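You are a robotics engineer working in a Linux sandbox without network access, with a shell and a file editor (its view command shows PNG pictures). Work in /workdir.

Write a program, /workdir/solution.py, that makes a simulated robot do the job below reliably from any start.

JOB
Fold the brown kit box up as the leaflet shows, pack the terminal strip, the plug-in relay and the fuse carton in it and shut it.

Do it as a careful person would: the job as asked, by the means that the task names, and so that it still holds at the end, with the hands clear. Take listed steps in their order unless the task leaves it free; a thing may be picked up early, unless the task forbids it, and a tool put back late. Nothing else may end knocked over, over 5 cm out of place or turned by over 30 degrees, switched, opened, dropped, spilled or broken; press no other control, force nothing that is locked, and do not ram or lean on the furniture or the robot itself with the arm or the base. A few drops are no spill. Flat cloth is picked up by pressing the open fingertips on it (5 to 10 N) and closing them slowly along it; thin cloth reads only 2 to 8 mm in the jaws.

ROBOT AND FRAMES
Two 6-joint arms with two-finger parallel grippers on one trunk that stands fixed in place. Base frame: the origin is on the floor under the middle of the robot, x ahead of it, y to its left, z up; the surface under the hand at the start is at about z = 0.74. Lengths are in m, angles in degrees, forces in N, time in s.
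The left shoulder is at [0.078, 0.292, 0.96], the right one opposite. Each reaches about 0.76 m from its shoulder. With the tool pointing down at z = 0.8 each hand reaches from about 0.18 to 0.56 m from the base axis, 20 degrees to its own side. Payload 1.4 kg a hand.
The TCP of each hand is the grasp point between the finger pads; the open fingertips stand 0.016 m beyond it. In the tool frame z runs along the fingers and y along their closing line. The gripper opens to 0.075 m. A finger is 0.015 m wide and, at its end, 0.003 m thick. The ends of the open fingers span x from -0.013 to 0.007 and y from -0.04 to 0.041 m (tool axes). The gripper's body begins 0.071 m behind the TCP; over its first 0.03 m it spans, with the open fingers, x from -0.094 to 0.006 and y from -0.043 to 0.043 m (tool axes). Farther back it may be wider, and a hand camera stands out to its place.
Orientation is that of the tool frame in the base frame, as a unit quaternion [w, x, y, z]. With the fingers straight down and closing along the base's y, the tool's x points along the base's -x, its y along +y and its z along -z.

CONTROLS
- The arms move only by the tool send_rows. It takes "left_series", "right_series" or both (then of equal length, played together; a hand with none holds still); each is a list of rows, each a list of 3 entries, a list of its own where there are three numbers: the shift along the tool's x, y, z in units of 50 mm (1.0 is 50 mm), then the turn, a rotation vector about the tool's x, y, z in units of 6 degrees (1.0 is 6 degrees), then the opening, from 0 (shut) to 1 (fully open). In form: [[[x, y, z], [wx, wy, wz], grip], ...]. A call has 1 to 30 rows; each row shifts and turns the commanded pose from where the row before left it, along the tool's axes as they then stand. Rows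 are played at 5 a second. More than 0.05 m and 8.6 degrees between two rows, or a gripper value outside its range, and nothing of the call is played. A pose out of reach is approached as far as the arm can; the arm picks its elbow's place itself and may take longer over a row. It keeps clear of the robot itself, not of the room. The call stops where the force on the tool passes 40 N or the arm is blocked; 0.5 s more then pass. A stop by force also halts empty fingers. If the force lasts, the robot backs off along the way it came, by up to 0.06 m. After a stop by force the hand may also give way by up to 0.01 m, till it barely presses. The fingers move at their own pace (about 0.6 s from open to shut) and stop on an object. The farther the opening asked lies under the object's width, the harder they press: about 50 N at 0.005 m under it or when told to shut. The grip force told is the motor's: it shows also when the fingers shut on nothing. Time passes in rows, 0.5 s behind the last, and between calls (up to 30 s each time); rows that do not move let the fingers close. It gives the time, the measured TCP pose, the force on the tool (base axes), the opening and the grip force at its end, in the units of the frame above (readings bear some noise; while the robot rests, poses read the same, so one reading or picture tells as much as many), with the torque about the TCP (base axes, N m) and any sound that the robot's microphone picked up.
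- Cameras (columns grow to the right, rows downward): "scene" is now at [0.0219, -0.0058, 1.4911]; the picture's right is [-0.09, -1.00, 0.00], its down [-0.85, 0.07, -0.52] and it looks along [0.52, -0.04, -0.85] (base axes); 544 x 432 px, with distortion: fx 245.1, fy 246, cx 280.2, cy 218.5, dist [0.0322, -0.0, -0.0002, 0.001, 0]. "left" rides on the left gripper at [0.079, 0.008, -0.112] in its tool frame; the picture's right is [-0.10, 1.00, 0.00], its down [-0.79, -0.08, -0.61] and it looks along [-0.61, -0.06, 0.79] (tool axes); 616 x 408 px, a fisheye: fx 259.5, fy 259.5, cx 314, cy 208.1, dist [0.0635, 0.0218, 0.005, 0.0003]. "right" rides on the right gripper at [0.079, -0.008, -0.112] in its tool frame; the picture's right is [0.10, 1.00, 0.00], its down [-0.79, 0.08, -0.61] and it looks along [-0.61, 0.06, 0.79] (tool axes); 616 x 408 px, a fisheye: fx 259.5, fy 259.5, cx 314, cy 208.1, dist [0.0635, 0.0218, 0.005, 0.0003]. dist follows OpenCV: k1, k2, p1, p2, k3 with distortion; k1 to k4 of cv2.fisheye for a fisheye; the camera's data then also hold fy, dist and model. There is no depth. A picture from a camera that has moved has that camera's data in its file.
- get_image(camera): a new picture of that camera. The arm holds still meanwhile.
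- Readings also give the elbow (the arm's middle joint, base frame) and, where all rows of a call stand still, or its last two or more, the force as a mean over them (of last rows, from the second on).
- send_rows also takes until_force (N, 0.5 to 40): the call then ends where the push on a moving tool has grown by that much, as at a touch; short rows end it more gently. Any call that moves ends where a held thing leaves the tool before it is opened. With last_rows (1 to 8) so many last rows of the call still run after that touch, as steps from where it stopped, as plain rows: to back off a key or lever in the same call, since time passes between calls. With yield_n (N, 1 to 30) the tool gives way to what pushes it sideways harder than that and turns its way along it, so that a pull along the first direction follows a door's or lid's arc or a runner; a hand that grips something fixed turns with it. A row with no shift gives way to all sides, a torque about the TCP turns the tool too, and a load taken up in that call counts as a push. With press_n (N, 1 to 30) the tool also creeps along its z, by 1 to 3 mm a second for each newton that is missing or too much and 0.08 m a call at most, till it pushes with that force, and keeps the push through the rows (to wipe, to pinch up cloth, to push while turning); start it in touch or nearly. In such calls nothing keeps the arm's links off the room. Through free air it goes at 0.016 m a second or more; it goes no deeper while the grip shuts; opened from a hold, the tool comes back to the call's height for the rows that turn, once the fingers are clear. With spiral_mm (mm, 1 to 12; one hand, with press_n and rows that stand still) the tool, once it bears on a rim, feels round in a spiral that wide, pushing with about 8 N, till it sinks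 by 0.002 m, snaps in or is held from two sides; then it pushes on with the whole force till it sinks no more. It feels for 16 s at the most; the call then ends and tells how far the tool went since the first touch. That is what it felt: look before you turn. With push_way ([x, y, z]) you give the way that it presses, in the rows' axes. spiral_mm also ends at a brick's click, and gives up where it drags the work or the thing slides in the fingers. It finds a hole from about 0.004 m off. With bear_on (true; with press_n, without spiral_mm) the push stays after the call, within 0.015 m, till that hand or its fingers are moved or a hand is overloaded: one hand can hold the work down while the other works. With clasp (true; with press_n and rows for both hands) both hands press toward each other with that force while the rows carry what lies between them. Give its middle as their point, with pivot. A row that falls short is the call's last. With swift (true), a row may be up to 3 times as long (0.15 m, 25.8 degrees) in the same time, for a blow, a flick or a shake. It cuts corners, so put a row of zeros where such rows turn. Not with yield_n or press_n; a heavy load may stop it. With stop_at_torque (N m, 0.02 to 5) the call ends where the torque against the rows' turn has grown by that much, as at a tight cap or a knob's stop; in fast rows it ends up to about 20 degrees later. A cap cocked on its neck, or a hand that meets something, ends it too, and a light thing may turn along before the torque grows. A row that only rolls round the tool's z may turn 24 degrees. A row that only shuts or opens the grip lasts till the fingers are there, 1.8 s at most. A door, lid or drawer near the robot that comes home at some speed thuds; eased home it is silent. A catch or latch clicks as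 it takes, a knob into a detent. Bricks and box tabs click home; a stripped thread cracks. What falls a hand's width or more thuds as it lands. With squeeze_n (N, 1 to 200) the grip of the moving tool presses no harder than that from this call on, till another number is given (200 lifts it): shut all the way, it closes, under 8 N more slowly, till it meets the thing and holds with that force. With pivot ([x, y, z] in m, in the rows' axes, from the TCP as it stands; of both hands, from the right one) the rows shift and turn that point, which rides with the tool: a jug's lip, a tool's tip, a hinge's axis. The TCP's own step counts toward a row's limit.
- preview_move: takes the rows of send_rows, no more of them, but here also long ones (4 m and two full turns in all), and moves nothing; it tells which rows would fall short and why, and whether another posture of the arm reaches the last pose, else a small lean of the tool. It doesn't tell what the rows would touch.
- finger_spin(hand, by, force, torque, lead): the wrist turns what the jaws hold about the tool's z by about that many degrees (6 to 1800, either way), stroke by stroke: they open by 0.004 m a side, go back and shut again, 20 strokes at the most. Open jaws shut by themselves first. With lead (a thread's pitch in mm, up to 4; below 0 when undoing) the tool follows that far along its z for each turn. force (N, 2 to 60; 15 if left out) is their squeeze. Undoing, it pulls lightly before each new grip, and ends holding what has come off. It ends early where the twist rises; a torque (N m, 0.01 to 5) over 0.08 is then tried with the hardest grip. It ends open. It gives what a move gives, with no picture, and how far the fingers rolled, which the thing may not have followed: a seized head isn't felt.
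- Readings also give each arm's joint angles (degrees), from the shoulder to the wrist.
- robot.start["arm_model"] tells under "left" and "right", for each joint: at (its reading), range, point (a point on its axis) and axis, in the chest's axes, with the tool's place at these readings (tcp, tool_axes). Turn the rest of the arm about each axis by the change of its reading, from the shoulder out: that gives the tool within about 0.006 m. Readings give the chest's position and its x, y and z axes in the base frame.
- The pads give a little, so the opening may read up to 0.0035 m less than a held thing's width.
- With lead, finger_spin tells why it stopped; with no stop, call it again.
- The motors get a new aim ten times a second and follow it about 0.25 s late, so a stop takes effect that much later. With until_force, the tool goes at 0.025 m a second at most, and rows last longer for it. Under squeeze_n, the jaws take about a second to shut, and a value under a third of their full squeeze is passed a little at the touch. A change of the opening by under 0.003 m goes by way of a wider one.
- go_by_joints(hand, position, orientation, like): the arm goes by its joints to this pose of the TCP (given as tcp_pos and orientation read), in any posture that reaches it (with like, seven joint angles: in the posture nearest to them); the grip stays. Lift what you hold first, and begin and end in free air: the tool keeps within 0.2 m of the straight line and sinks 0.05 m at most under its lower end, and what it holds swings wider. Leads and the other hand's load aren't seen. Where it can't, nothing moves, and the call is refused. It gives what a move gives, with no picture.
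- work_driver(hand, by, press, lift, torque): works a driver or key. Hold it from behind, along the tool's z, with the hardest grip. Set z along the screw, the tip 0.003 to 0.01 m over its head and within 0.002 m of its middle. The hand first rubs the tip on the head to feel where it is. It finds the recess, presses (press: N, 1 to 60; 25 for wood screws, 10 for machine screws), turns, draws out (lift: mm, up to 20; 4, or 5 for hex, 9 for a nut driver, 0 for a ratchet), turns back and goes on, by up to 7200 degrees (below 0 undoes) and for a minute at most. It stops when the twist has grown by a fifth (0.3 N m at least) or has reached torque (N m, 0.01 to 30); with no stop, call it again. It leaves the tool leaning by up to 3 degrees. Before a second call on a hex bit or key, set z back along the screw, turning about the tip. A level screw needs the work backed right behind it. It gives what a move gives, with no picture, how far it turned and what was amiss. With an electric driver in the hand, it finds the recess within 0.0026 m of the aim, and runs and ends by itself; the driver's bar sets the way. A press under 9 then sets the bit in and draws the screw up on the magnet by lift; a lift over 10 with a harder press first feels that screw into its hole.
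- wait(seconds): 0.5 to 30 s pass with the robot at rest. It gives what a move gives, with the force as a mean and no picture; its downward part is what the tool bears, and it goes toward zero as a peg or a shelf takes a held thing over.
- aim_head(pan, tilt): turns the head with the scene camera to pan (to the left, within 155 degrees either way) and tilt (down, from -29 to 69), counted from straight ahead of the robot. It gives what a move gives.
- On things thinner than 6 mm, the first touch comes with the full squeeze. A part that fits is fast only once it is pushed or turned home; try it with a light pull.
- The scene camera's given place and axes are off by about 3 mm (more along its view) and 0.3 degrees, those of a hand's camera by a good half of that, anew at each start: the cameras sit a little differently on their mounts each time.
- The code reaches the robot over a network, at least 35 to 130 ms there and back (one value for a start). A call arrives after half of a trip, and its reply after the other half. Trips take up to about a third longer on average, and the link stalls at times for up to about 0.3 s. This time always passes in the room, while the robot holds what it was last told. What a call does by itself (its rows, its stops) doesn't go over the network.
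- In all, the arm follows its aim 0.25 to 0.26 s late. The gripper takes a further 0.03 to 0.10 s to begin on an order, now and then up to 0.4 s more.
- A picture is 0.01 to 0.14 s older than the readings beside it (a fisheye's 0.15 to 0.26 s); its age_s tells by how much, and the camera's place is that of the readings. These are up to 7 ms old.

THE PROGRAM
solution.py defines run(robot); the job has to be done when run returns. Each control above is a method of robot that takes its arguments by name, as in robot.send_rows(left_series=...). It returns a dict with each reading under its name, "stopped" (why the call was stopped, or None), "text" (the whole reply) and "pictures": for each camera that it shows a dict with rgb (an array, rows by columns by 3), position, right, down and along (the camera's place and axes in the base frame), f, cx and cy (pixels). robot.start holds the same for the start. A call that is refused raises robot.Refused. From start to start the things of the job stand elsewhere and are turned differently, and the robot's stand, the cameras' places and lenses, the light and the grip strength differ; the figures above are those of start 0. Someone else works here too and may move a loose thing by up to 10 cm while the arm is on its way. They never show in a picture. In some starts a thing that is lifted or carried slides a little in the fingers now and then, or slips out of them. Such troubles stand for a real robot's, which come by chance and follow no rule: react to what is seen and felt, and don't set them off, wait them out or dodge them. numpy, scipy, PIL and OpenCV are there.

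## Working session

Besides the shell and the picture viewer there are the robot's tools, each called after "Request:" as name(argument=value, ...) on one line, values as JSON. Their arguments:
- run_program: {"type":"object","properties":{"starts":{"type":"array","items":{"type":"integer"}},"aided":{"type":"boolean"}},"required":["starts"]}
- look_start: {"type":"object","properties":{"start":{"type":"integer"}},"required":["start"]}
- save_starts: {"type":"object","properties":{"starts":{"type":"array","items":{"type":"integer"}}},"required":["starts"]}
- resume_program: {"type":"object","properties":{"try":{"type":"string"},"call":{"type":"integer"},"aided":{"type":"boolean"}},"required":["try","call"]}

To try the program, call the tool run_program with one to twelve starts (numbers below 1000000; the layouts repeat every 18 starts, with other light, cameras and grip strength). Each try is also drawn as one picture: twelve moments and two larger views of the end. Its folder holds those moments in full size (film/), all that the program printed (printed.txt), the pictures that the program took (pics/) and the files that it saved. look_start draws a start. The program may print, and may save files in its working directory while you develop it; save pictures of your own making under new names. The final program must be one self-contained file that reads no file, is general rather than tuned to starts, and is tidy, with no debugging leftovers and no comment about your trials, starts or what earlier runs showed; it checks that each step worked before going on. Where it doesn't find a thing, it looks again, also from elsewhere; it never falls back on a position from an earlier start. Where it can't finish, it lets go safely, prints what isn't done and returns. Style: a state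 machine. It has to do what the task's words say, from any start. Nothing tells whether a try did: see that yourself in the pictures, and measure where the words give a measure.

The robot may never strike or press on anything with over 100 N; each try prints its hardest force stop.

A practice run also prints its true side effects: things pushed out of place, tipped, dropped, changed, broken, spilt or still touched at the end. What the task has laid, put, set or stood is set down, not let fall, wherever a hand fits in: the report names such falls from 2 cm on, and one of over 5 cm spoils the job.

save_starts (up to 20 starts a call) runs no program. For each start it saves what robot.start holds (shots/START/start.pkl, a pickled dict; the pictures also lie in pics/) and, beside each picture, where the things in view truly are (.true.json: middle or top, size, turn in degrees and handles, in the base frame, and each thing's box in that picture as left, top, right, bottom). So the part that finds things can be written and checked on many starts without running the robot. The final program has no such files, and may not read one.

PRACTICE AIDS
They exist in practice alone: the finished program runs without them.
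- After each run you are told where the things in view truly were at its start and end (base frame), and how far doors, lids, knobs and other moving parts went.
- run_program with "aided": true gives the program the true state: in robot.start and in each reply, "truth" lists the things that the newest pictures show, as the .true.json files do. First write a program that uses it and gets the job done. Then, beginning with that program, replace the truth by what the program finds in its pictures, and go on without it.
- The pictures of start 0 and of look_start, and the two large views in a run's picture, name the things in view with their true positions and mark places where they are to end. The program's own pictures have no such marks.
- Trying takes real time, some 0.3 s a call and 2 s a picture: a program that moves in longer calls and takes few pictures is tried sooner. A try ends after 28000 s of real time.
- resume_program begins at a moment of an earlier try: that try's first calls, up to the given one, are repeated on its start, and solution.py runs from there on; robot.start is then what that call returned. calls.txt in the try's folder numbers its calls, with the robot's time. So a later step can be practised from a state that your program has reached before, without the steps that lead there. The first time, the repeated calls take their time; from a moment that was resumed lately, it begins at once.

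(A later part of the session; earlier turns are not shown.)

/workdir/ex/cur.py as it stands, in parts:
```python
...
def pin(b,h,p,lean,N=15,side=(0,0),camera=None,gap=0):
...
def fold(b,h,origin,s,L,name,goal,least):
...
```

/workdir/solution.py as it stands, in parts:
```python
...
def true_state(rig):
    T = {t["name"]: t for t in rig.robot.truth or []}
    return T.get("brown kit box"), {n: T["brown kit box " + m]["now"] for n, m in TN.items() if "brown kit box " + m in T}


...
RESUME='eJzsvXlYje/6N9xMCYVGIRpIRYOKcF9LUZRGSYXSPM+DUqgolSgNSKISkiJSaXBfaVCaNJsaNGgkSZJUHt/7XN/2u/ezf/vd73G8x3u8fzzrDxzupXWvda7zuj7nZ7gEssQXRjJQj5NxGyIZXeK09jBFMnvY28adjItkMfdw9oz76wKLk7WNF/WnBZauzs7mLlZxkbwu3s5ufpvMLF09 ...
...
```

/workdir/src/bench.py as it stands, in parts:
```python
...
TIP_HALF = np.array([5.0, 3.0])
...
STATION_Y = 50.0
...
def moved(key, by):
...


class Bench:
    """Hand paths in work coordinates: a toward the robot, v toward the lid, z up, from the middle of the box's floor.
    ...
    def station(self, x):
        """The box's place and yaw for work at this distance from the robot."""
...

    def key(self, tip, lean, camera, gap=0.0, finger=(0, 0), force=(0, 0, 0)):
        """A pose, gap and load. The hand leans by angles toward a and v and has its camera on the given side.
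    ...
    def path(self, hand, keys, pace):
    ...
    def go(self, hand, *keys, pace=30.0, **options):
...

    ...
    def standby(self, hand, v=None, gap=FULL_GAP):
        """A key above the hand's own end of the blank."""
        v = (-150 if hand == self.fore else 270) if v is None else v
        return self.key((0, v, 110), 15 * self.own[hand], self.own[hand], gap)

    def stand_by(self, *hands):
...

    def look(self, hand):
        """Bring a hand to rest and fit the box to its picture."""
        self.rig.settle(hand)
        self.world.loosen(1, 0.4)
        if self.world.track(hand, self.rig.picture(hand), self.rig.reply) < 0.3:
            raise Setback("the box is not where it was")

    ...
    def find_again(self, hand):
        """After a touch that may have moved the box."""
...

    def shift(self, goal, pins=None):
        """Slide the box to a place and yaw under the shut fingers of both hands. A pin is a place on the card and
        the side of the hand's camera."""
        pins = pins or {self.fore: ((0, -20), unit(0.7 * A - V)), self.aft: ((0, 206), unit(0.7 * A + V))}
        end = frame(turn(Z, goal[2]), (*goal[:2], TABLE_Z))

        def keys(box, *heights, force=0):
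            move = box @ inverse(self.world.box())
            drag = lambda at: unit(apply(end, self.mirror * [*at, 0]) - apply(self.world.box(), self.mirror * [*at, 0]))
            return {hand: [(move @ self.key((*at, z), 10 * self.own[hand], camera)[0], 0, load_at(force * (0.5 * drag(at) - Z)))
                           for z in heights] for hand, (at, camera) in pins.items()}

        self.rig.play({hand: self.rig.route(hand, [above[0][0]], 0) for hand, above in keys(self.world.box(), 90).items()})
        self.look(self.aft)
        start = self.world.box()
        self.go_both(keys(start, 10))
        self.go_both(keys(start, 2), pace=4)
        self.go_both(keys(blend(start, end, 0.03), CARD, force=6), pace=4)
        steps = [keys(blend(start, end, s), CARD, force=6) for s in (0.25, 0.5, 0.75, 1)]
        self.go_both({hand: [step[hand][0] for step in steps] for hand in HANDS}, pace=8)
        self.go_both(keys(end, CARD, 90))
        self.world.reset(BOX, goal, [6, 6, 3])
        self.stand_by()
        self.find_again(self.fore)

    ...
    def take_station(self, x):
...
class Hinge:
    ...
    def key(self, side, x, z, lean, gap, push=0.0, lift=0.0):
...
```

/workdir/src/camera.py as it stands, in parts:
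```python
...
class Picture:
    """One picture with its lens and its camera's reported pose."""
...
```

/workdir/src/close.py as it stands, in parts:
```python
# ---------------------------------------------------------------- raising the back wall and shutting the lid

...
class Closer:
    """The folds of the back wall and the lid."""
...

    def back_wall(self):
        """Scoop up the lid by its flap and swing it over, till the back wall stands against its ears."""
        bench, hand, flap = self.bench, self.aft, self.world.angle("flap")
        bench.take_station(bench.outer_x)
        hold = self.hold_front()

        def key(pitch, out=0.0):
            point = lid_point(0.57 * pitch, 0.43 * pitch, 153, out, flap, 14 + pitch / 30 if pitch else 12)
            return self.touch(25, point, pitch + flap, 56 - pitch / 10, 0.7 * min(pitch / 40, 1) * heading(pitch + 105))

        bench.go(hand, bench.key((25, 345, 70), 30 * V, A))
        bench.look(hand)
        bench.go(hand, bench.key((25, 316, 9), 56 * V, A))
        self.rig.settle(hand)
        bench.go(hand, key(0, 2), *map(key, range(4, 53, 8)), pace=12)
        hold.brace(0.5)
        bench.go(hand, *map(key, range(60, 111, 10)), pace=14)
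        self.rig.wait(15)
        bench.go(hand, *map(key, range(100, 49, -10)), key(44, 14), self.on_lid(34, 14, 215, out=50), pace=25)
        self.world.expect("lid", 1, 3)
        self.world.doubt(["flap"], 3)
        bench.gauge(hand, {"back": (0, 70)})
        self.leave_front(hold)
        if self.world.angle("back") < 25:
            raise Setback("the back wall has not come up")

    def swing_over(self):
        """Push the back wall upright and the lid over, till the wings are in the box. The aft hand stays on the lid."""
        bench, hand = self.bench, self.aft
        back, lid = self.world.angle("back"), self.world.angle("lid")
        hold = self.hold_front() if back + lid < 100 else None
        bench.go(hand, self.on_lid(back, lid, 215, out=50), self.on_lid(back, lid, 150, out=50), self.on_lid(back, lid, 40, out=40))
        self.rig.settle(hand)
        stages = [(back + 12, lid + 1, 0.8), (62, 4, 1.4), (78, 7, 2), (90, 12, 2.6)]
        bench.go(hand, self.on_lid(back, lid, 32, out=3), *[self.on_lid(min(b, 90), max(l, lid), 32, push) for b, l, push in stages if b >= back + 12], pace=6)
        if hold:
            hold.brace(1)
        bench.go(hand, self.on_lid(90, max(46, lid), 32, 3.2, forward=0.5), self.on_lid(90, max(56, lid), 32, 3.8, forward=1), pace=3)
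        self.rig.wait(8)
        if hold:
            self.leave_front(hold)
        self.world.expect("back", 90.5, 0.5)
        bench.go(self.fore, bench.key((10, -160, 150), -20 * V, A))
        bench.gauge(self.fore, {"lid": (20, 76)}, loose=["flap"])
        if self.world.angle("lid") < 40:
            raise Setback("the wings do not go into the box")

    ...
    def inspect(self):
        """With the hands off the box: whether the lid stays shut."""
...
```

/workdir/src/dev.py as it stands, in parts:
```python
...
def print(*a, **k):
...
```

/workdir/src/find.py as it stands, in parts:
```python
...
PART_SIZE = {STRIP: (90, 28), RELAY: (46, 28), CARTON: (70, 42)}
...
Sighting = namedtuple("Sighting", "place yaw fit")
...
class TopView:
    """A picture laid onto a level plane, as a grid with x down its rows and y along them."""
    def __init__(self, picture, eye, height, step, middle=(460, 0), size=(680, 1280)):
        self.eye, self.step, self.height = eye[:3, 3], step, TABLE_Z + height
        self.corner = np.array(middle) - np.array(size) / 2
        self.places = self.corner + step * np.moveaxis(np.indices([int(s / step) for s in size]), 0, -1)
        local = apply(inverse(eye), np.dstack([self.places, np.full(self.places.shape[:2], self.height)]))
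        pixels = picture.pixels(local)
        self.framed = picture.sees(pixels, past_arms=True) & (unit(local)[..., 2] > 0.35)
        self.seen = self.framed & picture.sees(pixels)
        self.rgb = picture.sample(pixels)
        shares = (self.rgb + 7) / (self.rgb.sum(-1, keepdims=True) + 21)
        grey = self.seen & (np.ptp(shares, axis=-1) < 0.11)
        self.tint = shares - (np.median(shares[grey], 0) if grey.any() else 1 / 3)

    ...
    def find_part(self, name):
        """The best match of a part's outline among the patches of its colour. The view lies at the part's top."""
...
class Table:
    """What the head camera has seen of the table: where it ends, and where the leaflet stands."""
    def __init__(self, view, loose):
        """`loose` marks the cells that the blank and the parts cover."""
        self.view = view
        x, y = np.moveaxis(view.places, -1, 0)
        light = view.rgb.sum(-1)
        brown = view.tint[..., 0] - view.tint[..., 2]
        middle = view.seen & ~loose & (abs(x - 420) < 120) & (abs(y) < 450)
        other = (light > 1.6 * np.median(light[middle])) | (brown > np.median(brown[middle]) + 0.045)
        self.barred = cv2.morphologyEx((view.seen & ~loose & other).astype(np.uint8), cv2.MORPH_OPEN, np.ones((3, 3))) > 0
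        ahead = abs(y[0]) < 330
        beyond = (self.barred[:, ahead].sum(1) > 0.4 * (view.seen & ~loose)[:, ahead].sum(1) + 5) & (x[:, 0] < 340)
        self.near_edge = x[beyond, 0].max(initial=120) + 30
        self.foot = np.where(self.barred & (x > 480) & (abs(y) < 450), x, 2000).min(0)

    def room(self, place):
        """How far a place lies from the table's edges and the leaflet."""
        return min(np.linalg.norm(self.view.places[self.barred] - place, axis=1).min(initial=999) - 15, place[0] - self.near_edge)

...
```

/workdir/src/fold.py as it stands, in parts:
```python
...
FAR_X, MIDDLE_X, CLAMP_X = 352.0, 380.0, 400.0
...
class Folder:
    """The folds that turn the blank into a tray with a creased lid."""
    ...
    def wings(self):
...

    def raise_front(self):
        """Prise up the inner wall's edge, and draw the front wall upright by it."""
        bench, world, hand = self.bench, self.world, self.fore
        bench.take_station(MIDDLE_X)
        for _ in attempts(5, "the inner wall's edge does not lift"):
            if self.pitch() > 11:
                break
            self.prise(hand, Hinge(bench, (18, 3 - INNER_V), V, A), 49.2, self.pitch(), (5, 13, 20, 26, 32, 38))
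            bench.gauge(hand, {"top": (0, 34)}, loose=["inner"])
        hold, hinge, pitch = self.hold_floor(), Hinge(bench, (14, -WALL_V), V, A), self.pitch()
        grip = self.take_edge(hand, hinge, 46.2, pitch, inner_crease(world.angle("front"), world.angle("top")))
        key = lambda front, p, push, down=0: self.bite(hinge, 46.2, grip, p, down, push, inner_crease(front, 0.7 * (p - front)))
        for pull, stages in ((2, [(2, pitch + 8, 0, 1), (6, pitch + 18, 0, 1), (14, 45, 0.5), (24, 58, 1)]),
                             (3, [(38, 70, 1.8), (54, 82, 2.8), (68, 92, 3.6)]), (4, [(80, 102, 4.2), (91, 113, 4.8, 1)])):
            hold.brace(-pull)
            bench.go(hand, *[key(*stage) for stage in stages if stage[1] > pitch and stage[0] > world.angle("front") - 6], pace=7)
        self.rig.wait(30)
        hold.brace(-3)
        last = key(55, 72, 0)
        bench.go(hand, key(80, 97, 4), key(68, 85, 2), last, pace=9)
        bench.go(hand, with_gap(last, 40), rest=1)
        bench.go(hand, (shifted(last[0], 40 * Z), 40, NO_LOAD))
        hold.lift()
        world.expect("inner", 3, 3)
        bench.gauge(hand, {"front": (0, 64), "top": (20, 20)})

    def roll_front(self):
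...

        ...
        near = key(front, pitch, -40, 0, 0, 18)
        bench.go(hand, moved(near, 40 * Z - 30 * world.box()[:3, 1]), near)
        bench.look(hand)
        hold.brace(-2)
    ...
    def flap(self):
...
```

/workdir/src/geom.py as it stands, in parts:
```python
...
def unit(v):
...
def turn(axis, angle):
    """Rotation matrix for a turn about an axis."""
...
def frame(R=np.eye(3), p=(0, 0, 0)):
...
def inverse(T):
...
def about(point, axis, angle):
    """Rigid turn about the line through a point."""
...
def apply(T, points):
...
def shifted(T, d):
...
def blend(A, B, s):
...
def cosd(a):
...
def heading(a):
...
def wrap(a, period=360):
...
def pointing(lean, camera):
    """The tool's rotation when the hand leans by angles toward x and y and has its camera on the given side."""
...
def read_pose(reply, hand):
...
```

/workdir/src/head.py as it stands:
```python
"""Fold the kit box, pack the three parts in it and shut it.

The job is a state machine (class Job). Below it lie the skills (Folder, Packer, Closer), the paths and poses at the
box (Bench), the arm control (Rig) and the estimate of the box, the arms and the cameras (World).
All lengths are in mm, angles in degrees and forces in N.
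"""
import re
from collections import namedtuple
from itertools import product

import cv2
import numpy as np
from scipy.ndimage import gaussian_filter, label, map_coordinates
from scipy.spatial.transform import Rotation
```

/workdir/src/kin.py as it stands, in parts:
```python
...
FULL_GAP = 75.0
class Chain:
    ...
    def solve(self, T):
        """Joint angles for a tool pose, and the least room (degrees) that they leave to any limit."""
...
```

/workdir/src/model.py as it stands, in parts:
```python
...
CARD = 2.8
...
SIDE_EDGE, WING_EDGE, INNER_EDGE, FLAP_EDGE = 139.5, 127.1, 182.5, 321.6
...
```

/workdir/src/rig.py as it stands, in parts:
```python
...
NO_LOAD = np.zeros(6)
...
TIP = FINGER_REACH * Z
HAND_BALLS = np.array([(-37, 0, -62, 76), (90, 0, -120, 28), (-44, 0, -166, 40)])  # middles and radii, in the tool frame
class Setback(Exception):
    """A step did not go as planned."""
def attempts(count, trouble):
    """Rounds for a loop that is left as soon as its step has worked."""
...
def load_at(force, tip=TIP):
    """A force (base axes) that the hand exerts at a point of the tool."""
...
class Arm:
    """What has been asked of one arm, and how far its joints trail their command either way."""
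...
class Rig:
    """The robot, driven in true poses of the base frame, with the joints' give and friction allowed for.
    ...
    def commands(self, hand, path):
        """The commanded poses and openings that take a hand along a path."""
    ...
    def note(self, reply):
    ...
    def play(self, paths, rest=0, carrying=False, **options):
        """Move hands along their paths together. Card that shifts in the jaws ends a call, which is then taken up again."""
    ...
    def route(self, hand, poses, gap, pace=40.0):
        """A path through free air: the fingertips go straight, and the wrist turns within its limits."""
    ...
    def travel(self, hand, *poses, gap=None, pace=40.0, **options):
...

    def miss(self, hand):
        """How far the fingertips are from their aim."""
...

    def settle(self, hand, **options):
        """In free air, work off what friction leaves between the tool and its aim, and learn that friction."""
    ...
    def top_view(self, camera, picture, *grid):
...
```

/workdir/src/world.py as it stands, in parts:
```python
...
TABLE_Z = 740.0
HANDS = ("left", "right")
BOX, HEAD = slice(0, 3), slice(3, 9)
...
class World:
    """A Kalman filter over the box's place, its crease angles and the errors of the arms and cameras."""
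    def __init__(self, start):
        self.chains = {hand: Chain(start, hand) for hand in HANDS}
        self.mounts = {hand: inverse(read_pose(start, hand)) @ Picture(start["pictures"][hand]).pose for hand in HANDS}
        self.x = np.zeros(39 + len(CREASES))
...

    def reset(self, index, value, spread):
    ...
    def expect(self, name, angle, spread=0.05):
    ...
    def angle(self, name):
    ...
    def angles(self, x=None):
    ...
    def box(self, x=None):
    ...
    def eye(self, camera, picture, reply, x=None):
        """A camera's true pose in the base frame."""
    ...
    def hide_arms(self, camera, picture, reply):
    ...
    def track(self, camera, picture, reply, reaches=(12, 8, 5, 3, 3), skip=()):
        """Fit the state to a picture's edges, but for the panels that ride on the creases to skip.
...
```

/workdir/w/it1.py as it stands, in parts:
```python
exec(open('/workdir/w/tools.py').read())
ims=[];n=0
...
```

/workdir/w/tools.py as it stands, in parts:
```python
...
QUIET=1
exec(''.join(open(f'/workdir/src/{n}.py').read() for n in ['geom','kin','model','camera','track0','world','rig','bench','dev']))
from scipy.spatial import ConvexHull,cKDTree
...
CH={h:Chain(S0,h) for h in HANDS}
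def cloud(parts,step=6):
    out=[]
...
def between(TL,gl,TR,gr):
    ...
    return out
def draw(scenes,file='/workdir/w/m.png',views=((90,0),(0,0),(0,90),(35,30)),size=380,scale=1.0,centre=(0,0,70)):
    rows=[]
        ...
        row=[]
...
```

```bash
cd /workdir; cat > src/pack.py <<'P'
# ---------------------------------------------------------------- moving the parts

GRIP = 9 * Z  # the point of the tool at which a part's middle is held
ROW = {STRIP: -50, RELAY: 50, CARTON: 0}
CARRY_HEIGHT, OVER_WALL = 35.0, 68.0


def backed(pose, distance):
    return shifted(pose, -distance * pose[:3, 2])


def distance_to(point, low, high):
    return np.linalg.norm(point - np.clip(point, low, high), axis=-1)


def distance_to_blank(box, places):
    return distance_to((places - box[:2, 3]) @ box[:2, :2], (-SIDE_EDGE, -INNER_EDGE), (SIDE_EDGE, FLAP_EDGE))


class Packer:
    """Finds the parts, moves them off the work area and sets them into the box."""

    def __init__(self, bench, parts):
        self.bench, self.rig, self.world, self.parts = bench, bench.rig, bench.world, parts

    def sight(self, hand, name, place, floor=0.0):
        """Look for a part near a place, from where the hand is."""
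        self.rig.settle(hand)
        part = self.rig.top_view(hand, self.rig.picture(hand), PART_HEIGHT + floor, 1.25, place, (300, 300)).find_part(name)
        self.parts[name] = part
        return part

    def search(self, name):
        """Look for a part with the head camera, then with each hand's camera from several places."""
        self.bench.retire()
        best = self.rig.top_view("scene", self.rig.picture("scene"), PART_HEIGHT, 2.5).find_part(name)
        for hand, place in product(HANDS, [(470, 420), (300, 450), (540, 260)]):
            if best.fit > 0.55:
                break
            self.rig.travel(hand, self.rig.vantage(hand, np.multiply(place, (1, self.world.chains[hand].side)), 230))
            best = max(best, self.rig.top_view(hand, self.rig.picture(hand), PART_HEIGHT, 2.5).find_part(name), key=lambda part: part.fit)
            self.bench.retire(hand)
        if best.fit < 0.3:
            raise Setback(f"the {name} is nowhere to be seen")
        self.parts[name] = best

    def ease(self, hand, grasp):
        return min(self.rig.ease(hand, pose) for pose in (grasp, backed(grasp, 70), shifted(grasp, CARRY_HEIGHT * Z)))

    @staticmethod
    def grasp(place, yaw, lean=(0, 0), gap=60):
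        """The pose that holds a part which lies at a place, with the camera toward the yaw."""
        R = turn(Z, yaw) @ pointing(lean, (1, 0))
        height = 4.5 - (TIP - GRIP) @ R[2] + abs(R[2, :2]) @ (TIP_HALF + [0, gap / 2])
        return frame(R, [*place, TABLE_Z + height] - R @ GRIP)

    def best_grasp(self, hand, part):
        """The most upright grasp that the arm reaches."""
        leans = sorted(product(range(-24, 55, 6), range(-24, 25, 6)), key=lambda lean: max(lean[0], -2 * lean[0]) + 3 * abs(lean[1]))
        for lean in leans:
            grasp = max((self.grasp(part.place, part.yaw + flip, lean) for flip in (0, 180)), key=lambda pose: self.ease(hand, pose))
            if self.ease(hand, grasp) > 5:
                return grasp
        raise Setback("a part lies out of reach")

    def clearance(self, place):
        """How far a place lies from where the blank and the hands will move."""
        bench, goal = self.bench, self.bench.station(FAR_X)
        point = np.array([place[0], STATION_Y - bench.near * place[1]])
        boxes = [blend(self.world.box(), frame(turn(Z, goal[2]), (*goal[:2], TABLE_Z)), s) for s in (0, 0.25, 0.5, 0.75)]
        return min(distance_to(point, (200, -245), (bench.outer_x + 200, 370)), *[distance_to_blank(box, place) for box in boxes],
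                   distance_to(point, (bench.outer_x - 75, 0), (bench.outer_x + 95, 450)))

    def in_the_way(self, name):
        """Whether a part lies in the work area, or too far off for an upright grasp."""
        place = self.parts[name].place
        reach = np.linalg.norm(place - self.world.chains[self.hand_for(place)].column[:2])
        return self.clearance(place) < np.hypot(*PART_SIZE[name]) / 2 + 5 or reach > 430

    @staticmethod
    def hand_for(place):
        return "left" if place[1] > 0 else "right"

    def take(self, name):
        """Find a part and lift it. Gives the hand and its grasp."""
        rig, width = self.rig, PART_SIZE[name][1]
        for _ in attempts(5, f"the {name} cannot be picked up"):
            if self.parts[name].fit < 0.3:
                self.search(name)
            place = self.parts[name].place
            hand = self.hand_for(place)
            self.bench.retire(HANDS[hand == "left"])
            above = rig.vantage(hand, place, 110)
            rig.travel(hand, shifted(above, 40 * Z), above, gap=FULL_GAP)
            part = self.sight(hand, name, place)
            for _ in range(3):
                if part.fit < 0.3:
                    break
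                grasp, before = self.best_grasp(hand, part), part
                rig.travel(hand, backed(grasp, 70), gap=FULL_GAP)
                part = self.sight(hand, name, part.place)
                if part.fit < 0.6 or np.linalg.norm(part.place - before.place) > 20 or abs(wrap(part.yaw - before.yaw, 180)) > 25:
                    continue
                grasp = self.best_grasp(hand, part)
                rig.travel(hand, backed(grasp, 30), gap=width + 28, pace=20)
                rig.settle(hand)
                rig.travel(hand, grasp, pace=8, rest=1)
                rig.play({hand: [(grasp, 0, NO_LOAD)]}, rest=6, squeeze_n=25)
                if 15 < rig.gap(hand) < width + 8:
                    rig.travel(hand, shifted(grasp, CARRY_HEIGHT * Z), pace=12, carrying=True)
                    return hand, grasp
                rig.play({hand: [(grasp, width + 28, NO_LOAD)]}, rest=3)
                rig.travel(hand, backed(grasp, 70), gap=FULL_GAP)
                part = self.sight(hand, name, part.place)

    def set_down(self, hand, pose, play):
        """Lower the held part until it bears, let go by a little play, and draw the fingers out."""
        rig, gap = self.rig, self.rig.gap(hand) + play
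        rig.settle(hand, carrying=True)
        rig.travel(hand, shifted(pose, 6 * Z), pace=12, carrying=True)
        rig.settle(hand, carrying=True)
        rig.play({hand: [(shifted(pose, 3 * Z), 0, NO_LOAD), (pose, 0, NO_LOAD), (pose, 0, load_at(-2 * Z))]}, rest=1, carrying=True)
        rig.play({hand: [(pose, gap, NO_LOAD)]}, rest=3)
        rig.travel(hand, backed(pose, 30), pace=8)
        rig.travel(hand, backed(pose, 90), pace=20)

    def carry(self, hand, *poses):
        """Carry the held part low. If the arm is stopped with the part still in its jaws, it is set down on the spot."""
        try:
            self.rig.travel(hand, *poses, pace=25, carrying=True)
        except Setback:
            if self.rig.gap(hand) > 15 and "held thing" not in (self.rig.reply["stopped"] or ""):
                tool = self.rig.tool(hand)
                self.set_down(hand, shifted(tool, (TABLE_Z + 6 - apply(tool, TIP)[2]) * Z), 15)
            raise

    def free_spot(self, hand, name, grasp):
        """Where a part is out of the way and easy to take again: the place, and the pose that sets it down there."""
        chain, radius = self.world.chains[hand], np.hypot(*PART_SIZE[name]) / 2
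        others = [part.place for other, part in self.parts.items() if other != name and part.fit > 0.3]
        grip, facing = apply(grasp, GRIP), np.degrees(np.arctan2(grasp[1, 0], grasp[0, 0]))

        def rate(place):
            toward = chain.column[:2] - place
            pose = shifted(about(grip, Z, np.degrees(np.arctan2(toward[1], toward[0])) - facing) @ grasp, [*(place - grip[:2]), 0])
            margins = [self.clearance(place) - radius - 12, self.bench.table.room(place) - radius - 15, 410 - np.linalg.norm(toward),
                       3 * (self.ease(hand, pose) - 6), *[np.linalg.norm(place - other) - 105 for other in others]]
            return min(0, *margins) - 0.01 * np.linalg.norm(place - (400, 360 * chain.side)), place, pose

        return max((rate(np.array([x, y * chain.side])) for x in range(280, 540, 20) for y in range(340, 560, 20)), key=lambda spot: spot[0])[1:]

    def park(self, hand, name, grasp):
        place, pose = self.free_spot(hand, name, grasp)
        toward = self.world.chains[hand].column[:2] - grasp[:2, 3]
        drawn_in = shifted(grasp, [*(unit(toward) * np.clip(grasp[0, 3] - 470, 0, 150)), CARRY_HEIGHT])
        self.carry(hand, drawn_in, shifted(pose, CARRY_HEIGHT * Z))
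        self.set_down(hand, pose, 18)
        self.sight(hand, name, place)

    def clear(self):
        """Move the parts that lie in the way aside."""
        for name in self.parts:
            if self.parts[name].fit < 0.3:
                self.search(name)
        for name in sorted(self.parts, key=lambda name: -abs(self.parts[name].place[1])):
            for _ in attempts(4, f"the {name} is still in the way"):
                if self.parts[name].fit < 0.3:
                    self.search(name)
                if not self.in_the_way(name):
                    break
                hand, grasp = self.take(name)
                self.park(hand, name, grasp)
        self.bench.retire()

    def insert(self, hand, name):
        """Carry a part into its row of the box. The aft hand goes round the raised lid."""
        bench, a = self.bench, ROW[name]
        pose = lambda a, v, z: bench.key((a, v, 4.5 + z), (0, 0), bench.own[hand])[0]
        way = [(a, -160)] if hand == bench.fore else [(150, 335), (150, 10)]
        self.carry(hand, *[pose(*point, CARRY_HEIGHT) for point in way], pose(*way[-1], OVER_WALL), pose(a, 4, OVER_WALL))
        bench.look(hand, carrying=True)
        self.rig.travel(hand, pose(a, 4, OVER_WALL), carrying=True)
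        self.set_down(hand, pose(a, 4, CARD), 11)
        self.rig.travel(hand, pose(a, 4, 95), gap=FULL_GAP)
        self.sight(hand, name, pose(a, 4, 0)[:2, 3], CARD)
        self.rig.travel(hand, *[pose(*point, 95) for point in way[::-1]])

    def is_packed(self, name):
        part = self.parts[name]
        return part.fit > 0.3 and (abs(apply(inverse(self.world.box()), [*part.place, TABLE_Z])[:2]) < (76, 62)).all()

    def pack(self):
        for name in ROW:
            for _ in attempts(5, f"the {name} is not in the box"):
                if self.parts[name].fit < 0.3:
                    self.search(name)
                if self.is_packed(name):
                    break
                hand, grasp = self.take(name)
                if grasp[2, 2] < -cosd(3):
                    self.insert(hand, name)
                else:
                    self.park(hand, name, grasp)
        self.bench.retire()


P
cat > src/job.py <<'P'
# ---------------------------------------------------------------- the job

class Job:
    """The state machine. Each state does its step, checks it and names the next state. After a setback the hands
    withdraw, the box is found again, and the state is entered anew."""

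    STEPS = {"survey": "finding the box and the parts", "clear": "clearing the work area", "sides": "raising the sides",
             "ears": "folding the ears in", "front": "raising and locking the front wall", "lid_creases": "creasing the wings and the flap",
             "back_wall": "raising the back wall", "pack": "packing the parts", "shut": "shutting the lid"}

    def __init__(self, robot):
        self.rig = Rig(robot)
        self.world = self.rig.world
        self.bench = self.folder = self.packer = self.closer = None

    def find_box(self, turns):
        """Find the box with the head camera. Gives the picture."""
        rig, world = self.rig, self.world
        for pan, tilt in ((0, 60), (15, 54), (-15, 66)):
            rig.note(rig.robot.aim_head(pan=pan, tilt=tilt))
            picture = rig.picture("scene")
            place, match = rig.top_view("scene", picture, 0, 5).find_box(world.box(), world.angles(), turns)
            if match > 0.4:
                world.reset(BOX, place, [6, 6, 4])
                world.track("scene", picture, rig.reply, (6, 4, 3, 3))
                return picture
        raise Setback("the box is nowhere to be seen")

    def survey(self):
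        """Find the blank, the parts and the free table, and let each hand learn its errors from the blank."""
        rig, world = self.rig, self.world
        rig.retire(*HANDS)
        picture = self.find_box(range(0, 360, 5))
        tops, view = rig.top_view("scene", picture, PART_HEIGHT, 2.5), rig.top_view("scene", picture, 0, 5)
        parts = {name: tops.find_part(name) for name in PART_SIZE}
        loose = distance_to_blank(world.box(), view.places) < 15
        for part in parts.values():
            if part.fit:
                loose |= np.linalg.norm(view.places - part.place, axis=-1) < 65
        self.bench = bench = Bench(rig, Table(view, loose))
        self.folder, self.packer, self.closer = Folder(bench), Packer(bench, parts), Closer(bench)
        for hand, v in ((bench.fore, -30), (bench.aft, 150)):
            for twist, height in ((0, 170), (40, 110), (-40, 110)):
                rig.travel(hand, rig.vantage(hand, apply(world.box(), (0, v, 0))[:2], height, twist))
                if world.track(hand, rig.picture(hand), rig.reply, (32, 24, 16, 12, 8, 5, 3, 3)) < 0.5:
                    raise Setback("a hand's camera does not find the blank")
            rig.retire(hand)
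        return "clear"

    def clear(self):
        self.packer.clear()
        return "sides"

    def sides(self):
        self.folder.sides()
        return "ears"

    def ears(self):
        self.folder.ears(-1, 146, 70)
        self.folder.ears(1, 158, 80)
        return "front"

    def front(self):
        self.folder.front()
        return "lid_creases"

    def lid_creases(self):
        """The wings and the flap are creased while the lid still lies on the table."""
        self.folder.wings()
        self.folder.flap()
        self.folder.ears(1, 160, 87)
        return "back_wall"

    def back_wall(self):
        if self.world.angle("back") < 25:
            self.closer.back_wall()
        return "pack"

    def pack(self):
        self.packer.pack()
        return "shut"

    def shut(self):
        self.closer.shut()
        if not self.closer.inspect():
            raise Setback("the lid does not stay shut")
        return "done"

    def recover(self, state):
        """Find the box again, and measure the creases that the state was working on."""
        if state != "survey":
            self.find_box(range(-40, 41, 4))
            self.bench.reassess(state)

    def run(self):
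        state, setbacks, upset = "survey", Counter(), False
        while state != "done":
            try:
                if upset:
                    self.recover(state)
                state, upset = getattr(self, state)(), False
            except (Setback, self.rig.robot.Refused) as trouble:
                setbacks[state] += 1
                upset = True
                print(f"Setback while {self.STEPS[state]}: {trouble}")
                self.rig.withdraw()
                if setbacks[state] > 4:
                    left = list(self.STEPS)[list(self.STEPS).index(state):]
                    print("Not done:", "; ".join(self.STEPS[step] for step in left))
                    return
        self.rig.retire(*HANDS)
        print("The box is folded, packed and shut.")


def run(robot):
    Job(robot).run()
P
python3 - <<'P'
s=open('/workdir/src/head.py').read()
s=s.replace("from collections import namedtuple","from collections import Counter, namedtuple")
open('/workdir/src/head.py','w').write(s)
s=open('/workdir/src/rig.py').read()
s=s.replace('''    def miss(self, hand):''','''    def vantage(self, hand, place, distance, twist=0):
        """A pose that points at a place on the table from a distance, and leans toward the shoulder as far as the reach asks."""
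        toward = self.world.chains[hand].column[:2] - place
        facing = turn(Z, np.degrees(np.arctan2(toward[1], toward[0])))
        turns = [facing @ pointing((lean, 0), heading(twist)) for lean in range(0, 61, 6)]
        return max((frame(R, [*place, TABLE_Z] - R @ (TIP + distance * Z)) for R in turns), key=lambda pose: min(self.ease(hand, pose), 12))

    def retire(self, *hands):
        """Take hands up and aside, out of the head camera's view."""
        paths = {}
        for hand in hands:
            aim, rest = self.arms[hand].aim, self.vantage(hand, np.array([290, 400 * self.world.chains[hand].side]), 240)
            raised = blend(aim, shifted(aim, (rest[2, 3] - aim[2, 3]) * Z), 0.5)
            if np.linalg.norm(aim - rest) > 1:
                paths[hand] = self.route(hand, [raised, rest] if self.ease(hand, raised) > 5 else [rest], FULL_GAP, 45)
        if paths:
            self.play(paths)

    def withdraw(self):
        """Stop pressing, let go, and draw both hands back along their fingers and away."""
        for stage in range(4):
            for hand in HANDS:
                tool, gap = self.tool(hand), min(self.gap(hand) + 25, FULL_GAP) if stage == 0 and self.gap(hand) > 1.5 else self.gap(hand)
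                self.arms[hand].aim = tool
                try:
                    if stage == 0:
                        self.play({hand: [(tool, gap, NO_LOAD)]}, rest=3, squeeze_n=50)
                    elif stage == 3:
                        self.retire(hand)
                    elif tool[2, 3] < TABLE_Z + 200:
                        self.travel(hand, shifted(tool, 70 * (Z if stage == 2 else -tool[:3, 2])), gap=gap, pace=15)
                except (Setback, self.robot.Refused) as trouble:
                    print(f"The {hand} hand is hindered: {trouble}")

    def miss(self, hand):''')
open('/workdir/src/rig.py','w').write(s)

s=open('/workdir/src/bench.py').read()
s=s.replace('''        v = (-150 if hand == self.fore else 270) if v is None else v
        return self.key((0, v, 110), 15 * self.own[hand], self.own[hand], gap)
''','''        raised = hand == self.aft and self.world.angle("back") > 15
        v = (-150 if hand == self.fore else 340 if raised else 270) if v is None else v
        return self.key((0, v, 170 if raised else 110), 15 * self.own[hand], self.own[hand], gap)
''')
s=s.replace('''    def look(self, hand):
        """Bring a hand to rest and fit the box to its picture."""
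        self.rig.settle(hand)
''','''    def look(self, hand, **options):
        """Bring a hand to rest and fit the box to its picture."""
        self.rig.settle(hand, **options)
''')
a=s.index('    def shift(');b=s.index('        def keys(box')
s=s[:a]+'''    def reassess(self, state):
        self.stand_by()
        self.find_again(self.fore)

    def pin_for(self, hand, end):
        """A place on the card and a side for the camera, at which a hand can take the box from where it is to an end pose."""
        move, own = end @ inverse(self.world.box()), self.own[hand]

        def ease(pin):
            poses = [self.key((*pin[0], z), 10 * own, pin[1])[0] for z in (0, 90)]
            return min(12, *[self.rig.ease(hand, T @ pose) for T in (np.eye(4), move) for pose in poses])

        rows = (206, 255) if hand == self.aft else (-20, -105) if self.world.angle("front") < 3 else (-20,)
        return max([((a, v), unit(side * A + own)) for a in (0, 40, -40, 70) for v in rows for side in (0.7, 0.2, 1.5, -0.4)], key=ease)

    def shift(self, goal):
        """Slide the box to a place and yaw under the shut fingers of both hands."""
        end = frame(turn(Z, goal[2]), (*goal[:2], TABLE_Z))
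        pins = {hand: self.pin_for(hand, end) for hand in HANDS}

'''+s[b:]
s=s.replace("self.look(self.aft)\n","self.find_again(self.aft)\n        self.look(self.fore)\n")
open('/workdir/src/bench.py','w').write(s)
s=open('/workdir/src/pack.py').read()
s=s.replace("self.bench.retire()","self.rig.retire(*HANDS)").replace("self.bench.retire(","self.rig.retire(")
open('/workdir/src/pack.py','w').write(s)
s=open('/workdir/src/fold.py').read()
s=s.replace("bench.go(hand, moved(near, 40 * Z - 30 * world.box()[:3, 1]), near)","bench.go(hand, moved(near, 40 * Z - 30 * world.box()[:3, 1]), near, squeeze_n=50)")
open('/workdir/src/fold.py','w').write(s)
P
```

```text
(no output)
```

```bash
cd /workdir; df -h . | tail -1; cp src/dev.py old/dev7.py; python3 - <<'P'
s=open('/workdir/src/find.py').read()
s=s.replace("        self.view = view\n","        self.places = view.places\n").replace("self.view.places","self.places")
open('/workdir/src/find.py','w').write(s)
P
cat > src/dev.py <<'P'
# ---- development helpers (not part of the final program)
import pickle, time, base64, zlib, traceback
np.set_printoptions(suppress=True, linewidth=200, precision=1)
TN = {"front": "front wall", "top": "wall top", "inner": "inner wall", "back": "back wall", "lid": "lid", "flap": "lid flap"}
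for s_, w_ in ((1, "right"), (-1, "left")):
    TN.update({("side", s_): w_ + " side", ("front ear", s_): w_ + " front ear", ("back ear", s_): w_ + " back ear", ("wing", s_): w_ + " lid wing"})
SH = {n: (n if isinstance(n, str) else ''.join(w[0] for w in n[0].split()) + ('+' if n[1] > 0 else '-')) for n in TN}
FIX = False
D = type("D", (), dict(job=None, state=None, n=0, t=0, truth=None, pics=0, data=None, told={}, checks={}, samples=[], out=None, t0=time.time()))
_print = print


def print(*a):
    if D.out is None: D.out = open("log.txt", "w")
    _print(*a, file=D.out); D.out.flush()
    if str(a[0]).startswith(("Setback", "Not done", "The ", "Trace")): _print(f"#{D.n}", *a)


class Spy:
    def __init__(self, robot):
        self.r, self.start, self.Refused = robot, robot.start, robot.Refused

    def __getattr__(self, name):
        def call(**k):
            out = getattr(self.r, name)(**k)
            D.n += 1; D.t = out.get("time", D.t)
            if name == "get_image":
                D.pics += 1; D.truth = out.get("truth"); D.data = out["pictures"][k["camera"]]
            if out.get("stopped"): print("   !! call", D.n, "stopped", out["stopped"])
            if out.get("heard"): print("   !! call", D.n, "heard", out["heard"])
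            if "out of reach" in out.get("text", ""): print("   !! call", D.n, [l for l in out["text"].split("\n") if "out of reach" in l][0][:220])
            return out
        return call


def true_state():
    T = {t["name"]: t for t in D.truth or []}
    return T.get("brown kit box"), {n: T["brown kit box " + m]["now"] for n, m in TN.items() if "brown kit box " + m in T}, T


def compare(world):
    b, a, _ = true_state()
    if not b: return f"box {world.x[BOX]} " + ' '.join(f"{SH[n]} {v:.0f}" for n, v in world.angles().items() if abs(v - D.told.get(n, 0)) > 1.5 and not D.told.update({n: v}))
    e = world.x[BOX] - [b["centre"][0] * 1000, b["centre"][1] * 1000, b["yaw"]]; e[2] = wrap(e[2])
    out = f"box {b['centre'][0] * 1000:.0f},{b['centre'][1] * 1000:.0f},{b['yaw']:.0f} err {e}"
    for n, v in a.items():
        if abs(v - D.told.get(n, 0)) > 1.5 or abs(v - world.angle(n)) > 2.5:
            out += f" {SH[n]} {v:.0f}({world.angle(n) - v:+.0f}){'!!' if abs(v - world.angle(n)) > 5 else ''}"; D.told[n] = v
    return out


def where(label, *hands):
    b = D.job.bench; rig = b.rig; B = rig.world.box()
    for h in hands:
        tip = rig.arms[h].load[3:] if rig.arms[h].load[3:].any() else TIP
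        at = apply(inverse(B) @ rig.tool(h), tip) * b.mirror; aim = apply(inverse(B) @ rig.arms[h].aim, tip) * b.mirror
        print(f"  #{D.n} {label} {h[0]} tip", at, "off", at - aim, "gap", round(rig.gap(h), 1), "q", np.round(rig.joints(h)).astype(int))


def snap(cam, label=""):
    D.job.rig.robot.get_image(camera=cam); b, a, _ = true_state()
    print(f"  #{D.n} snap {label} p{D.pics}", b and (b["centre"][:2], b["yaw"]), {SH[n]: round(v) for n, v in a.items() if abs(v - D.told.get(n, 0)) > 1.5})
    D.told.update(a)


def checkpoint():
    j = D.job; rig = j.rig
    if not j.bench: return
    D.checks[D.n] = pickle.dumps(dict(n=D.n, state=D.state, x=j.world.x, cov=j.world.cov, arms={h: a.__dict__ for h, a in rig.arms.items()}, clicks=rig.clicks, told=D.told,
                                      parts={n: tuple(p) for n, p in j.packer.parts.items()}, near=j.bench.near))
    D.checks["table"] = j.bench.table.__dict__
    D.checks["start"] = dict({k: v for k, v in rig.robot.start.items() if k not in ("pictures", "truth")},
                             pictures={h: dict(rig.robot.start["pictures"][h], rgb=np.zeros((9, 9, 3), np.uint8)) for h in HANDS})
    pickle.dump(D.checks, open("checks.pkl", "wb"))


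def brief(a):
    if isinstance(a, (float, np.floating)): return f"{a:.0f}"
    if isinstance(a, np.ndarray): return str(np.round(a)) if a.size < 4 else ''
    if isinstance(a, dict): return ','.join(SH.get(k, k) for k in a)
    return str(a) if isinstance(a, (str, int, tuple)) else ''


def watch(cls, name, before=None, after=None):
    f = getattr(cls, name)

    def g(self, *a, **k):
        if before: before(self, name, a, k)
        try: return f(self, *a, **k)
        finally:
            if after: after(self, name, a, k)
    setattr(cls, name, g)


def enter(self, name, a, k):
    if isinstance(self, Job): D.state = name
    checkpoint(); print(f"{'==' if isinstance(self, Job) else '>'} #{D.n} t{D.t:.0f} r{time.time() - D.t0:.0f} {name}", *map(brief, a))


def remember(self, name, a, k):
    D.before = (self.world.x.copy(), self.world.cov.copy())


def looked(self, name, a, k):
    w = self.world
    D.samples.append(dict(name=name, a=a, k=k, x=D.before[0], cov=D.before[1], after=w.x.copy(), n=D.n, pic=D.pics, truth=D.truth, near=self.near,
                          data={k: v for k, v in D.data.items() if k != "rgb"}, reply={k: v for k, v in self.rig.reply.items() if k not in ("pictures", "truth", "text")}))
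    pickle.dump(D.samples, open("samples.pkl", "wb"))
    print(f"  #{D.n} p{D.pics} {name} {a[0][0]} {D.share:.2f}", compare(w))
    if FIX:
        for n, v in true_state()[1].items():
            if abs(v - w.angle(n)) > 4: w.expect(n, v, 0.5); print("   FIXED", SH[n])


def sighted(self, name, a, k):
    part = a[1] if name == "sight" else a[0]; p = self.parts[part]; t = true_state()[2].get(part)
    print(f"  #{D.n} p{D.pics} {name} {part} fit {p.fit:.2f}", p.place, p.yaw, *([f"true {np.array(t['centre']) * 1000} {t['yaw']} tilt {t['tilt']}"] if t else []))


_track = World.track


def track(self, *a, **k):
    D.share = _track(self, *a, **k)
    if D.state == "survey" or a[0] == "scene": print(f"  #{D.n} p{D.pics} track {a[0]} {D.share:.2f}", compare(self))
    return D.share


World.track = track
for n_ in list(Job.STEPS) + ["recover"]: watch(Job, n_, enter if n_ != "recover" else None)
for c_, names_ in ((Folder, "prise clamp stroke ear raise_front roll_front"), (Bench, "shift"), (Packer, "take park insert"),
                   (Closer, "back_wall swing_over tuck press_flush inspect")):
    for n_ in names_.split(): watch(c_, n_, enter)
for n_ in ("look", "gauge", "find_again"): watch(Bench, n_, remember, looked)
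for n_ in ("sight", "search"): watch(Packer, n_, None, sighted)


def begin(robot):
    spy = Spy(robot)
    if "RESUME" not in globals():
        D.job = Job(spy); return "survey"
    c, table, spy.start = pickle.loads(zlib.decompress(base64.b64decode(RESUME))); c = pickle.loads(c)
    D.job = j = Job(spy); D.n, D.told, D.state = c["n"], c["told"], c["state"]
    j.world.x, j.world.cov, j.rig.clicks = c["x"], c["cov"], c["clicks"]
    for h, a in c["arms"].items(): j.rig.arms[h].__dict__.update(a)
    t = Table.__new__(Table); t.__dict__.update(table); j.bench = b = Bench(j.rig, t)
    j.folder, j.packer, j.closer = Folder(b), Packer(b, {n: Sighting(*p) for n, p in c["parts"].items()}), Closer(b)
    j.rig.reply = robot.start if "left_tcp_pos" in robot.start else spy.wait(seconds=0.5)
    return c["state"]


def stop_at(name):
    setattr(Job, name, lambda self: (enter(self, name, (), {}), "done")[1])


def main(job, state):
    job.run(state)


def run(robot):
    try:
        state = begin(robot); main(D.job, state)
    except Exception:
        print(traceback.format_exc()[-1200:])
    print(f"end #{D.n} t{D.t:.0f} r{time.time() - D.t0:.0f} cpu {time.process_time():.0f}")
P
python3 - <<'P'
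s=open('/workdir/src/job.py').read()
s=s.replace('''    def run(self):
        state, setbacks, upset = "survey", Counter(), False''','''    def run(self, state="survey"):
        setbacks, upset = Counter(), False''')
open('/workdir/src/job.py','w').write(s)
P
cat > mk.sh <<'P'
#!/bin/bash
# ./mk.sh final | ./mk.sh ex/x.py [RUN CALL]
cd /workdir; (cd src; cat head.py geom.py kin.py model.py camera.py track0.py world.py find.py rig.py bench.py fold.py pack.py close.py job.py) > solution.py
[ "$1" != final ] && cat src/dev.py $1 >> solution.py
if [ -n "$2" ]; then python3 - "$2" "$3" <<'Q'
import sys,glob,pickle,base64,zlib,os
d=sorted(glob.glob('runs/'+sys.argv[1]+'*'))[-1];C=pickle.load(open(d+'/checks.pkl','rb'));c=C[int(sys.argv[2])]
open('solution.py','a').write('\nRESUME=%r\n'%(base64.b64encode(zlib.compress(pickle.dumps((c,C['table'],C['start'])))).decode()))
print('resume',os.path.basename(d),'call',sys.argv[2],pickle.loads(c)['state'])
Q
fi
python3 -c "import ast;ast.parse(open('solution.py').read())"
P
cat > w/pr.sh <<'P'
#!/bin/bash
for d in $(ls -d /workdir/runs/$1* | sort -V | tail -${2:-1}); do echo "--- $(basename $d)"; cat $d/log.txt | grep -v '^  *\(File "[</]\|[~^]\)' | sed 's/np.float64//g'; done
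P
cat > w/dry.py <<'P'
# dry run of the whole job against a stand-in robot: joint room, hand clearance, trunk clearance
import sys,pickle,glob,json
exec(''.join(open(f'/workdir/src/{n}.py').read() for n in 'head geom kin model camera track0 world find rig bench fold pack close job'.split()))
from scipy.spatial import ConvexHull,cKDTree
np.set_printoptions(suppress=True, linewidth=200, precision=1)
src=open('/workdir/w/tools.py').read(); exec(src[src.index('def cloud'):src.index('def draw')])
class DryRig(Rig):
    def __init__(s,st):
        s.world=World(st); s.arms={h:Arm(read_pose(st,h)) for h in HANDS}; s.worst={}; s.tag=''; s.clicks=0; s.held=None; s.reply={'stopped':None}; s.rows=0
    def mark(s,k,v,info):
        k=(s.tag,k)
        if k not in s.worst or v<s.worst[k][0]: s.worst[k]=(v,info)
    def joints(s,h): return s.world.chains[h].solve(s.arms[h].aim)[0]
    def play(s,paths,rest=0,carrying=False,**o):
        C={h:s.commands(h,p) for h,p in paths.items()}; n=max(map(len,paths.values())); s.rows+=n+rest+3
        for i in range(n):
            for h,p in paths.items():
                a=s.arms[h]; a.aim,a.gap,a.load=p[min(i,len(p)-1)]; a.command=C[h][min(i,len(p)-1)][0]
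                ch=s.world.chains[h]; q,r=ch.solve(a.aim); at=apply(inverse(s.world.box())@a.aim,TIP); q2,r2=ch.solve(a.command)
                s.mark('room '+h[0],min(r,r2+2,q[2]-35),(np.round(at),np.round(q)))
                b=apply(a.command,HAND_BALLS[:,:3]); s.mark('body '+h[0],(np.hypot(np.maximum(b[:,0]-150,0),np.maximum(b[:,2]-880,0))-HAND_BALLS[:,3]).min(),np.round(at))
            if i%2==0 or i==n-1:
                L,R=s.arms['left'],s.arms['right']; gl,gr=round(L.gap/15)*15,round(R.gap/15)*15
                if np.linalg.norm(L.aim[:3,3]-R.aim[:3,3])<420: s.mark('hands',min(between(L.aim,gl,R.aim,gr),between(L.command,gl,R.command,gr)),np.round(at))
        if o.get('squeeze_n')==14: s.clicks+=2
    def settle(s,*a,**k): pass
    def wait(s,t): s.rows+=5*t
    def tool(s,h): return s.arms[h].aim
    def gap(s,h): return s.arms[h].gap or (28 if s.tag.startswith(('take','park','insert')) else 0)
    def report(s):
        for (t,k),(v,i) in s.worst.items():
            if v<{'r':4,'b':8,"h":62}[k[0]]: print('  ',t,k,round(v),i)
NEXT={}
def gauge(b,hand,bounds,loose=()):
    for n in bounds:
        a=b.world.angle(n); k=n if isinstance(n,str) else n[0]; t=b.rig.tag.split()[0]
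        v={'prise':14 if a<5 else 25,'stroke':93 if k=='wing' else 88,'ear':92,'raise_front':50 if k=='front' else 20,'back_wall':43,'swing_over':51,'tuck':90,'inspect':92}.get(t)
        if t=='clamp': v=52 if k=='flap' else 70 if n[1]*b.near>0 else 93 if k=='wing' else 88
        b.world.expect(n,v)
Bench.gauge=gauge; Bench.look=Bench.find_again=lambda *a,**k:None
def tagged(cls,n):
    f=getattr(cls,n)
    def g(self,*a,**k):
        self.rig.tag=n+' '+' '.join(str(x) for x in a if isinstance(x,(str,int)))+f' x{self.world.x[0]:.0f}'; return f(self,*a,**k)
    setattr(cls,n,g)
for c,ns in ((Folder,"prise clamp stroke ears ear raise_front roll_front"),(Bench,"shift"),(Packer,"take park insert"),(Closer,"back_wall swing_over tuck press_flush inspect")):
    for n in ns.split(): tagged(c,n)
def sight(p,hand,name,place,floor=0):
    if p.rig.tag.startswith(('park','insert')):
        T=p.rig.arms[hand].aim; p.parts[name]=Sighting(np.array(place),np.degrees(np.arctan2(T[1,0],T[0,0])),1)
        if p.rig.tag.startswith('park'): print('   parked',name,np.round(place))
    return p.parts[name]
Packer.sight=sight
for s in eval(sys.argv[1]):
    st=pickle.load(open(f'/workdir/shots/{s}/start.pkl','rb')); T={}
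    for f in glob.glob(f'/workdir/shots/{s}/pics/*.true.json'):
        for t in json.load(open(f))['things']: T[t['name']]=t
    j=Job.__new__(Job); j.rig=rig=DryRig(st); j.world=w=rig.world; b=T['brown kit box']; w.reset(BOX,[b['centre'][0]*1000,b['centre'][1]*1000,b['yaw']],1)
    parts={n:Sighting(np.array(T[n]['centre'][:2])*1000,T[n]['yaw'],1) for n in PART_SIZE}
    p=Picture(st['pictures']['scene']); w.hide_arms('scene',p,st); view=TopView(p,p.pose,0,5); loose=distance_to_blank(w.box(),view.places)<15
    for q in parts.values(): loose|=np.linalg.norm(view.places-q.place,axis=-1)<65
    j.bench=bench=Bench(rig,Table(view,loose)); j.folder,j.packer,j.closer=Folder(bench),Packer(bench,parts),Closer(bench)
    print(s,w.x[BOX],'outer',bench.outer_x,[np.round(q.place) for q in parts.values()]); rig.tag='survey'; rig.retire(*HANDS)
    for hand,v in ((bench.fore,-30),(bench.aft,150)):
        for twist,height in ((0,170),(40,110),(-40,110)): rig.travel(hand,rig.vantage(hand,apply(w.box(),(0,v,0))[:2],height,twist))
        rig.retire(hand)
    state='clear'
    try:
        while state!='done':
            if len(sys.argv)>2 and state==sys.argv[2]: bench.take_station(FAR_X); break
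            state=getattr(j,state)()
    except Setback as e: print('  SETBACK',state,e)
    rig.report(); print('   time',rig.rows/5)
P
time python3 w/dry.py "[1,0,4]"
```

```text
/dev/vda        252G  2.0G   80G   3% /
1 [ 376.   73. -179.] outer 400.0 [array([473., 290.]), array([428., 355.]), array([ 400., -413.])]
   parked fuse carton [ 400 -460]
   parked terminal strip [320 360]
   shift  x376 hands 44 [  0. 206.  91.]
   shift  x400 hands 45 [ 20. 206.  33.]
   shift  x380 hands 45 [ 28. 206.  33.]
   clamp right 40 x352 room r -3 (array([-114.,  220.,   13.]), array([ 25.,  56., 148., -91.,  93., -80.]))
   insert right fuse carton x400 room r -16 (array([ -0.,   4., 100.]), array([ 49.,  72.,  19.,  89.,  90., -41.]))
   tuck  x400 hands 62 [25. 23. 71.]
   press_flush  x400 hands 51 [25. 28. 75.]
   inspect  x400 hands 48 [ 24.  60. 118.]
   time 998.8
0 [ 431.   54. -157.] outer 455.0 [array([384., 279.]), array([653., 136.]), array([ 504., -406.])]
   parked fuse carton [ 400 -460]
   parked terminal strip [400 360]
   parked plug-in relay [400 480]
   shift  x431 hands 53 [104. 180.   4.]
   shift  x400 hands 47 [  0. 206.  91.]
   stroke left 48 x455 room l -2 (array([ 50., -30.,  12.]), array([ 25.,  76.,  38.,  90.,  62., -66.]))
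   shift  x455 hands 45 [ 75. 206.  33.]
   shift  x380 hands 45 [ 28. 206.  33.]
   clamp right 40 x352 room r -3 (array([-114.,  220.,   13.]), array([ 25.,  56., 148., -91.,  93., -80.]))
   stroke right 40 x455 room r 4 (array([ 48., 220.,  11.]), array([ 15.,  68.,  56.,  84.,  66., -76.]))
   insert left terminal strip x455 room l -37 (array([-50.,   4., 100.]), array([ 34.,  75.,  14.,  91.,  90., -56.]))
   insert right fuse carton x455 room r -67 (array([ -0.,   4., 100.]), array([ 45.,  76.,  14.,  90.,  90., -45.]))
   tuck  x455 hands 62 [25. 23. 71.]
   press_flush  x455 hands 48 [25. 28. 75.]
   inspect  x455 hands 48 [ 24.  60. 118.]
   time 1046.2
4 [350.  92. -26.] outer 400.0 [array([462., 495.]), array([303., 435.]), array([ 379., -280.])]
   parked terminal strip [400 500]
   parked fuse carton [ 400 -360]
   take terminal strip x350 room l 1 (array([-76., 411., 150.]), array([-26.,  57.,  36.,  86.,  90.,  -0.]))
   shift  x350 hands 43 [ 40. -89.   4.]
   shift  x400 hands 45 [-20. -20.  33.]
   shift  x380 hands 45 [-28. -20.  33.]
   clamp left 40 x352 room l -3 (array([114., 220.,  13.]), array([ 25.,  56., 148., -91.,  93., -80.]))
   insert left terminal strip x400 room l -62 (array([ 50.,   4., 100.]), array([ 45.,  76.,  14.,  91.,  90., -45.]))
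   tuck  x400 hands 62 [-25.  23.  71.]
   press_flush  x400 hands 51 [-25.  28.  75.]
   inspect  x400 hands 48 [ -9. -75. 110.]
   time 1007.6
real	2m13.160s
user	2m12.839s
sys	0m0.353s
```

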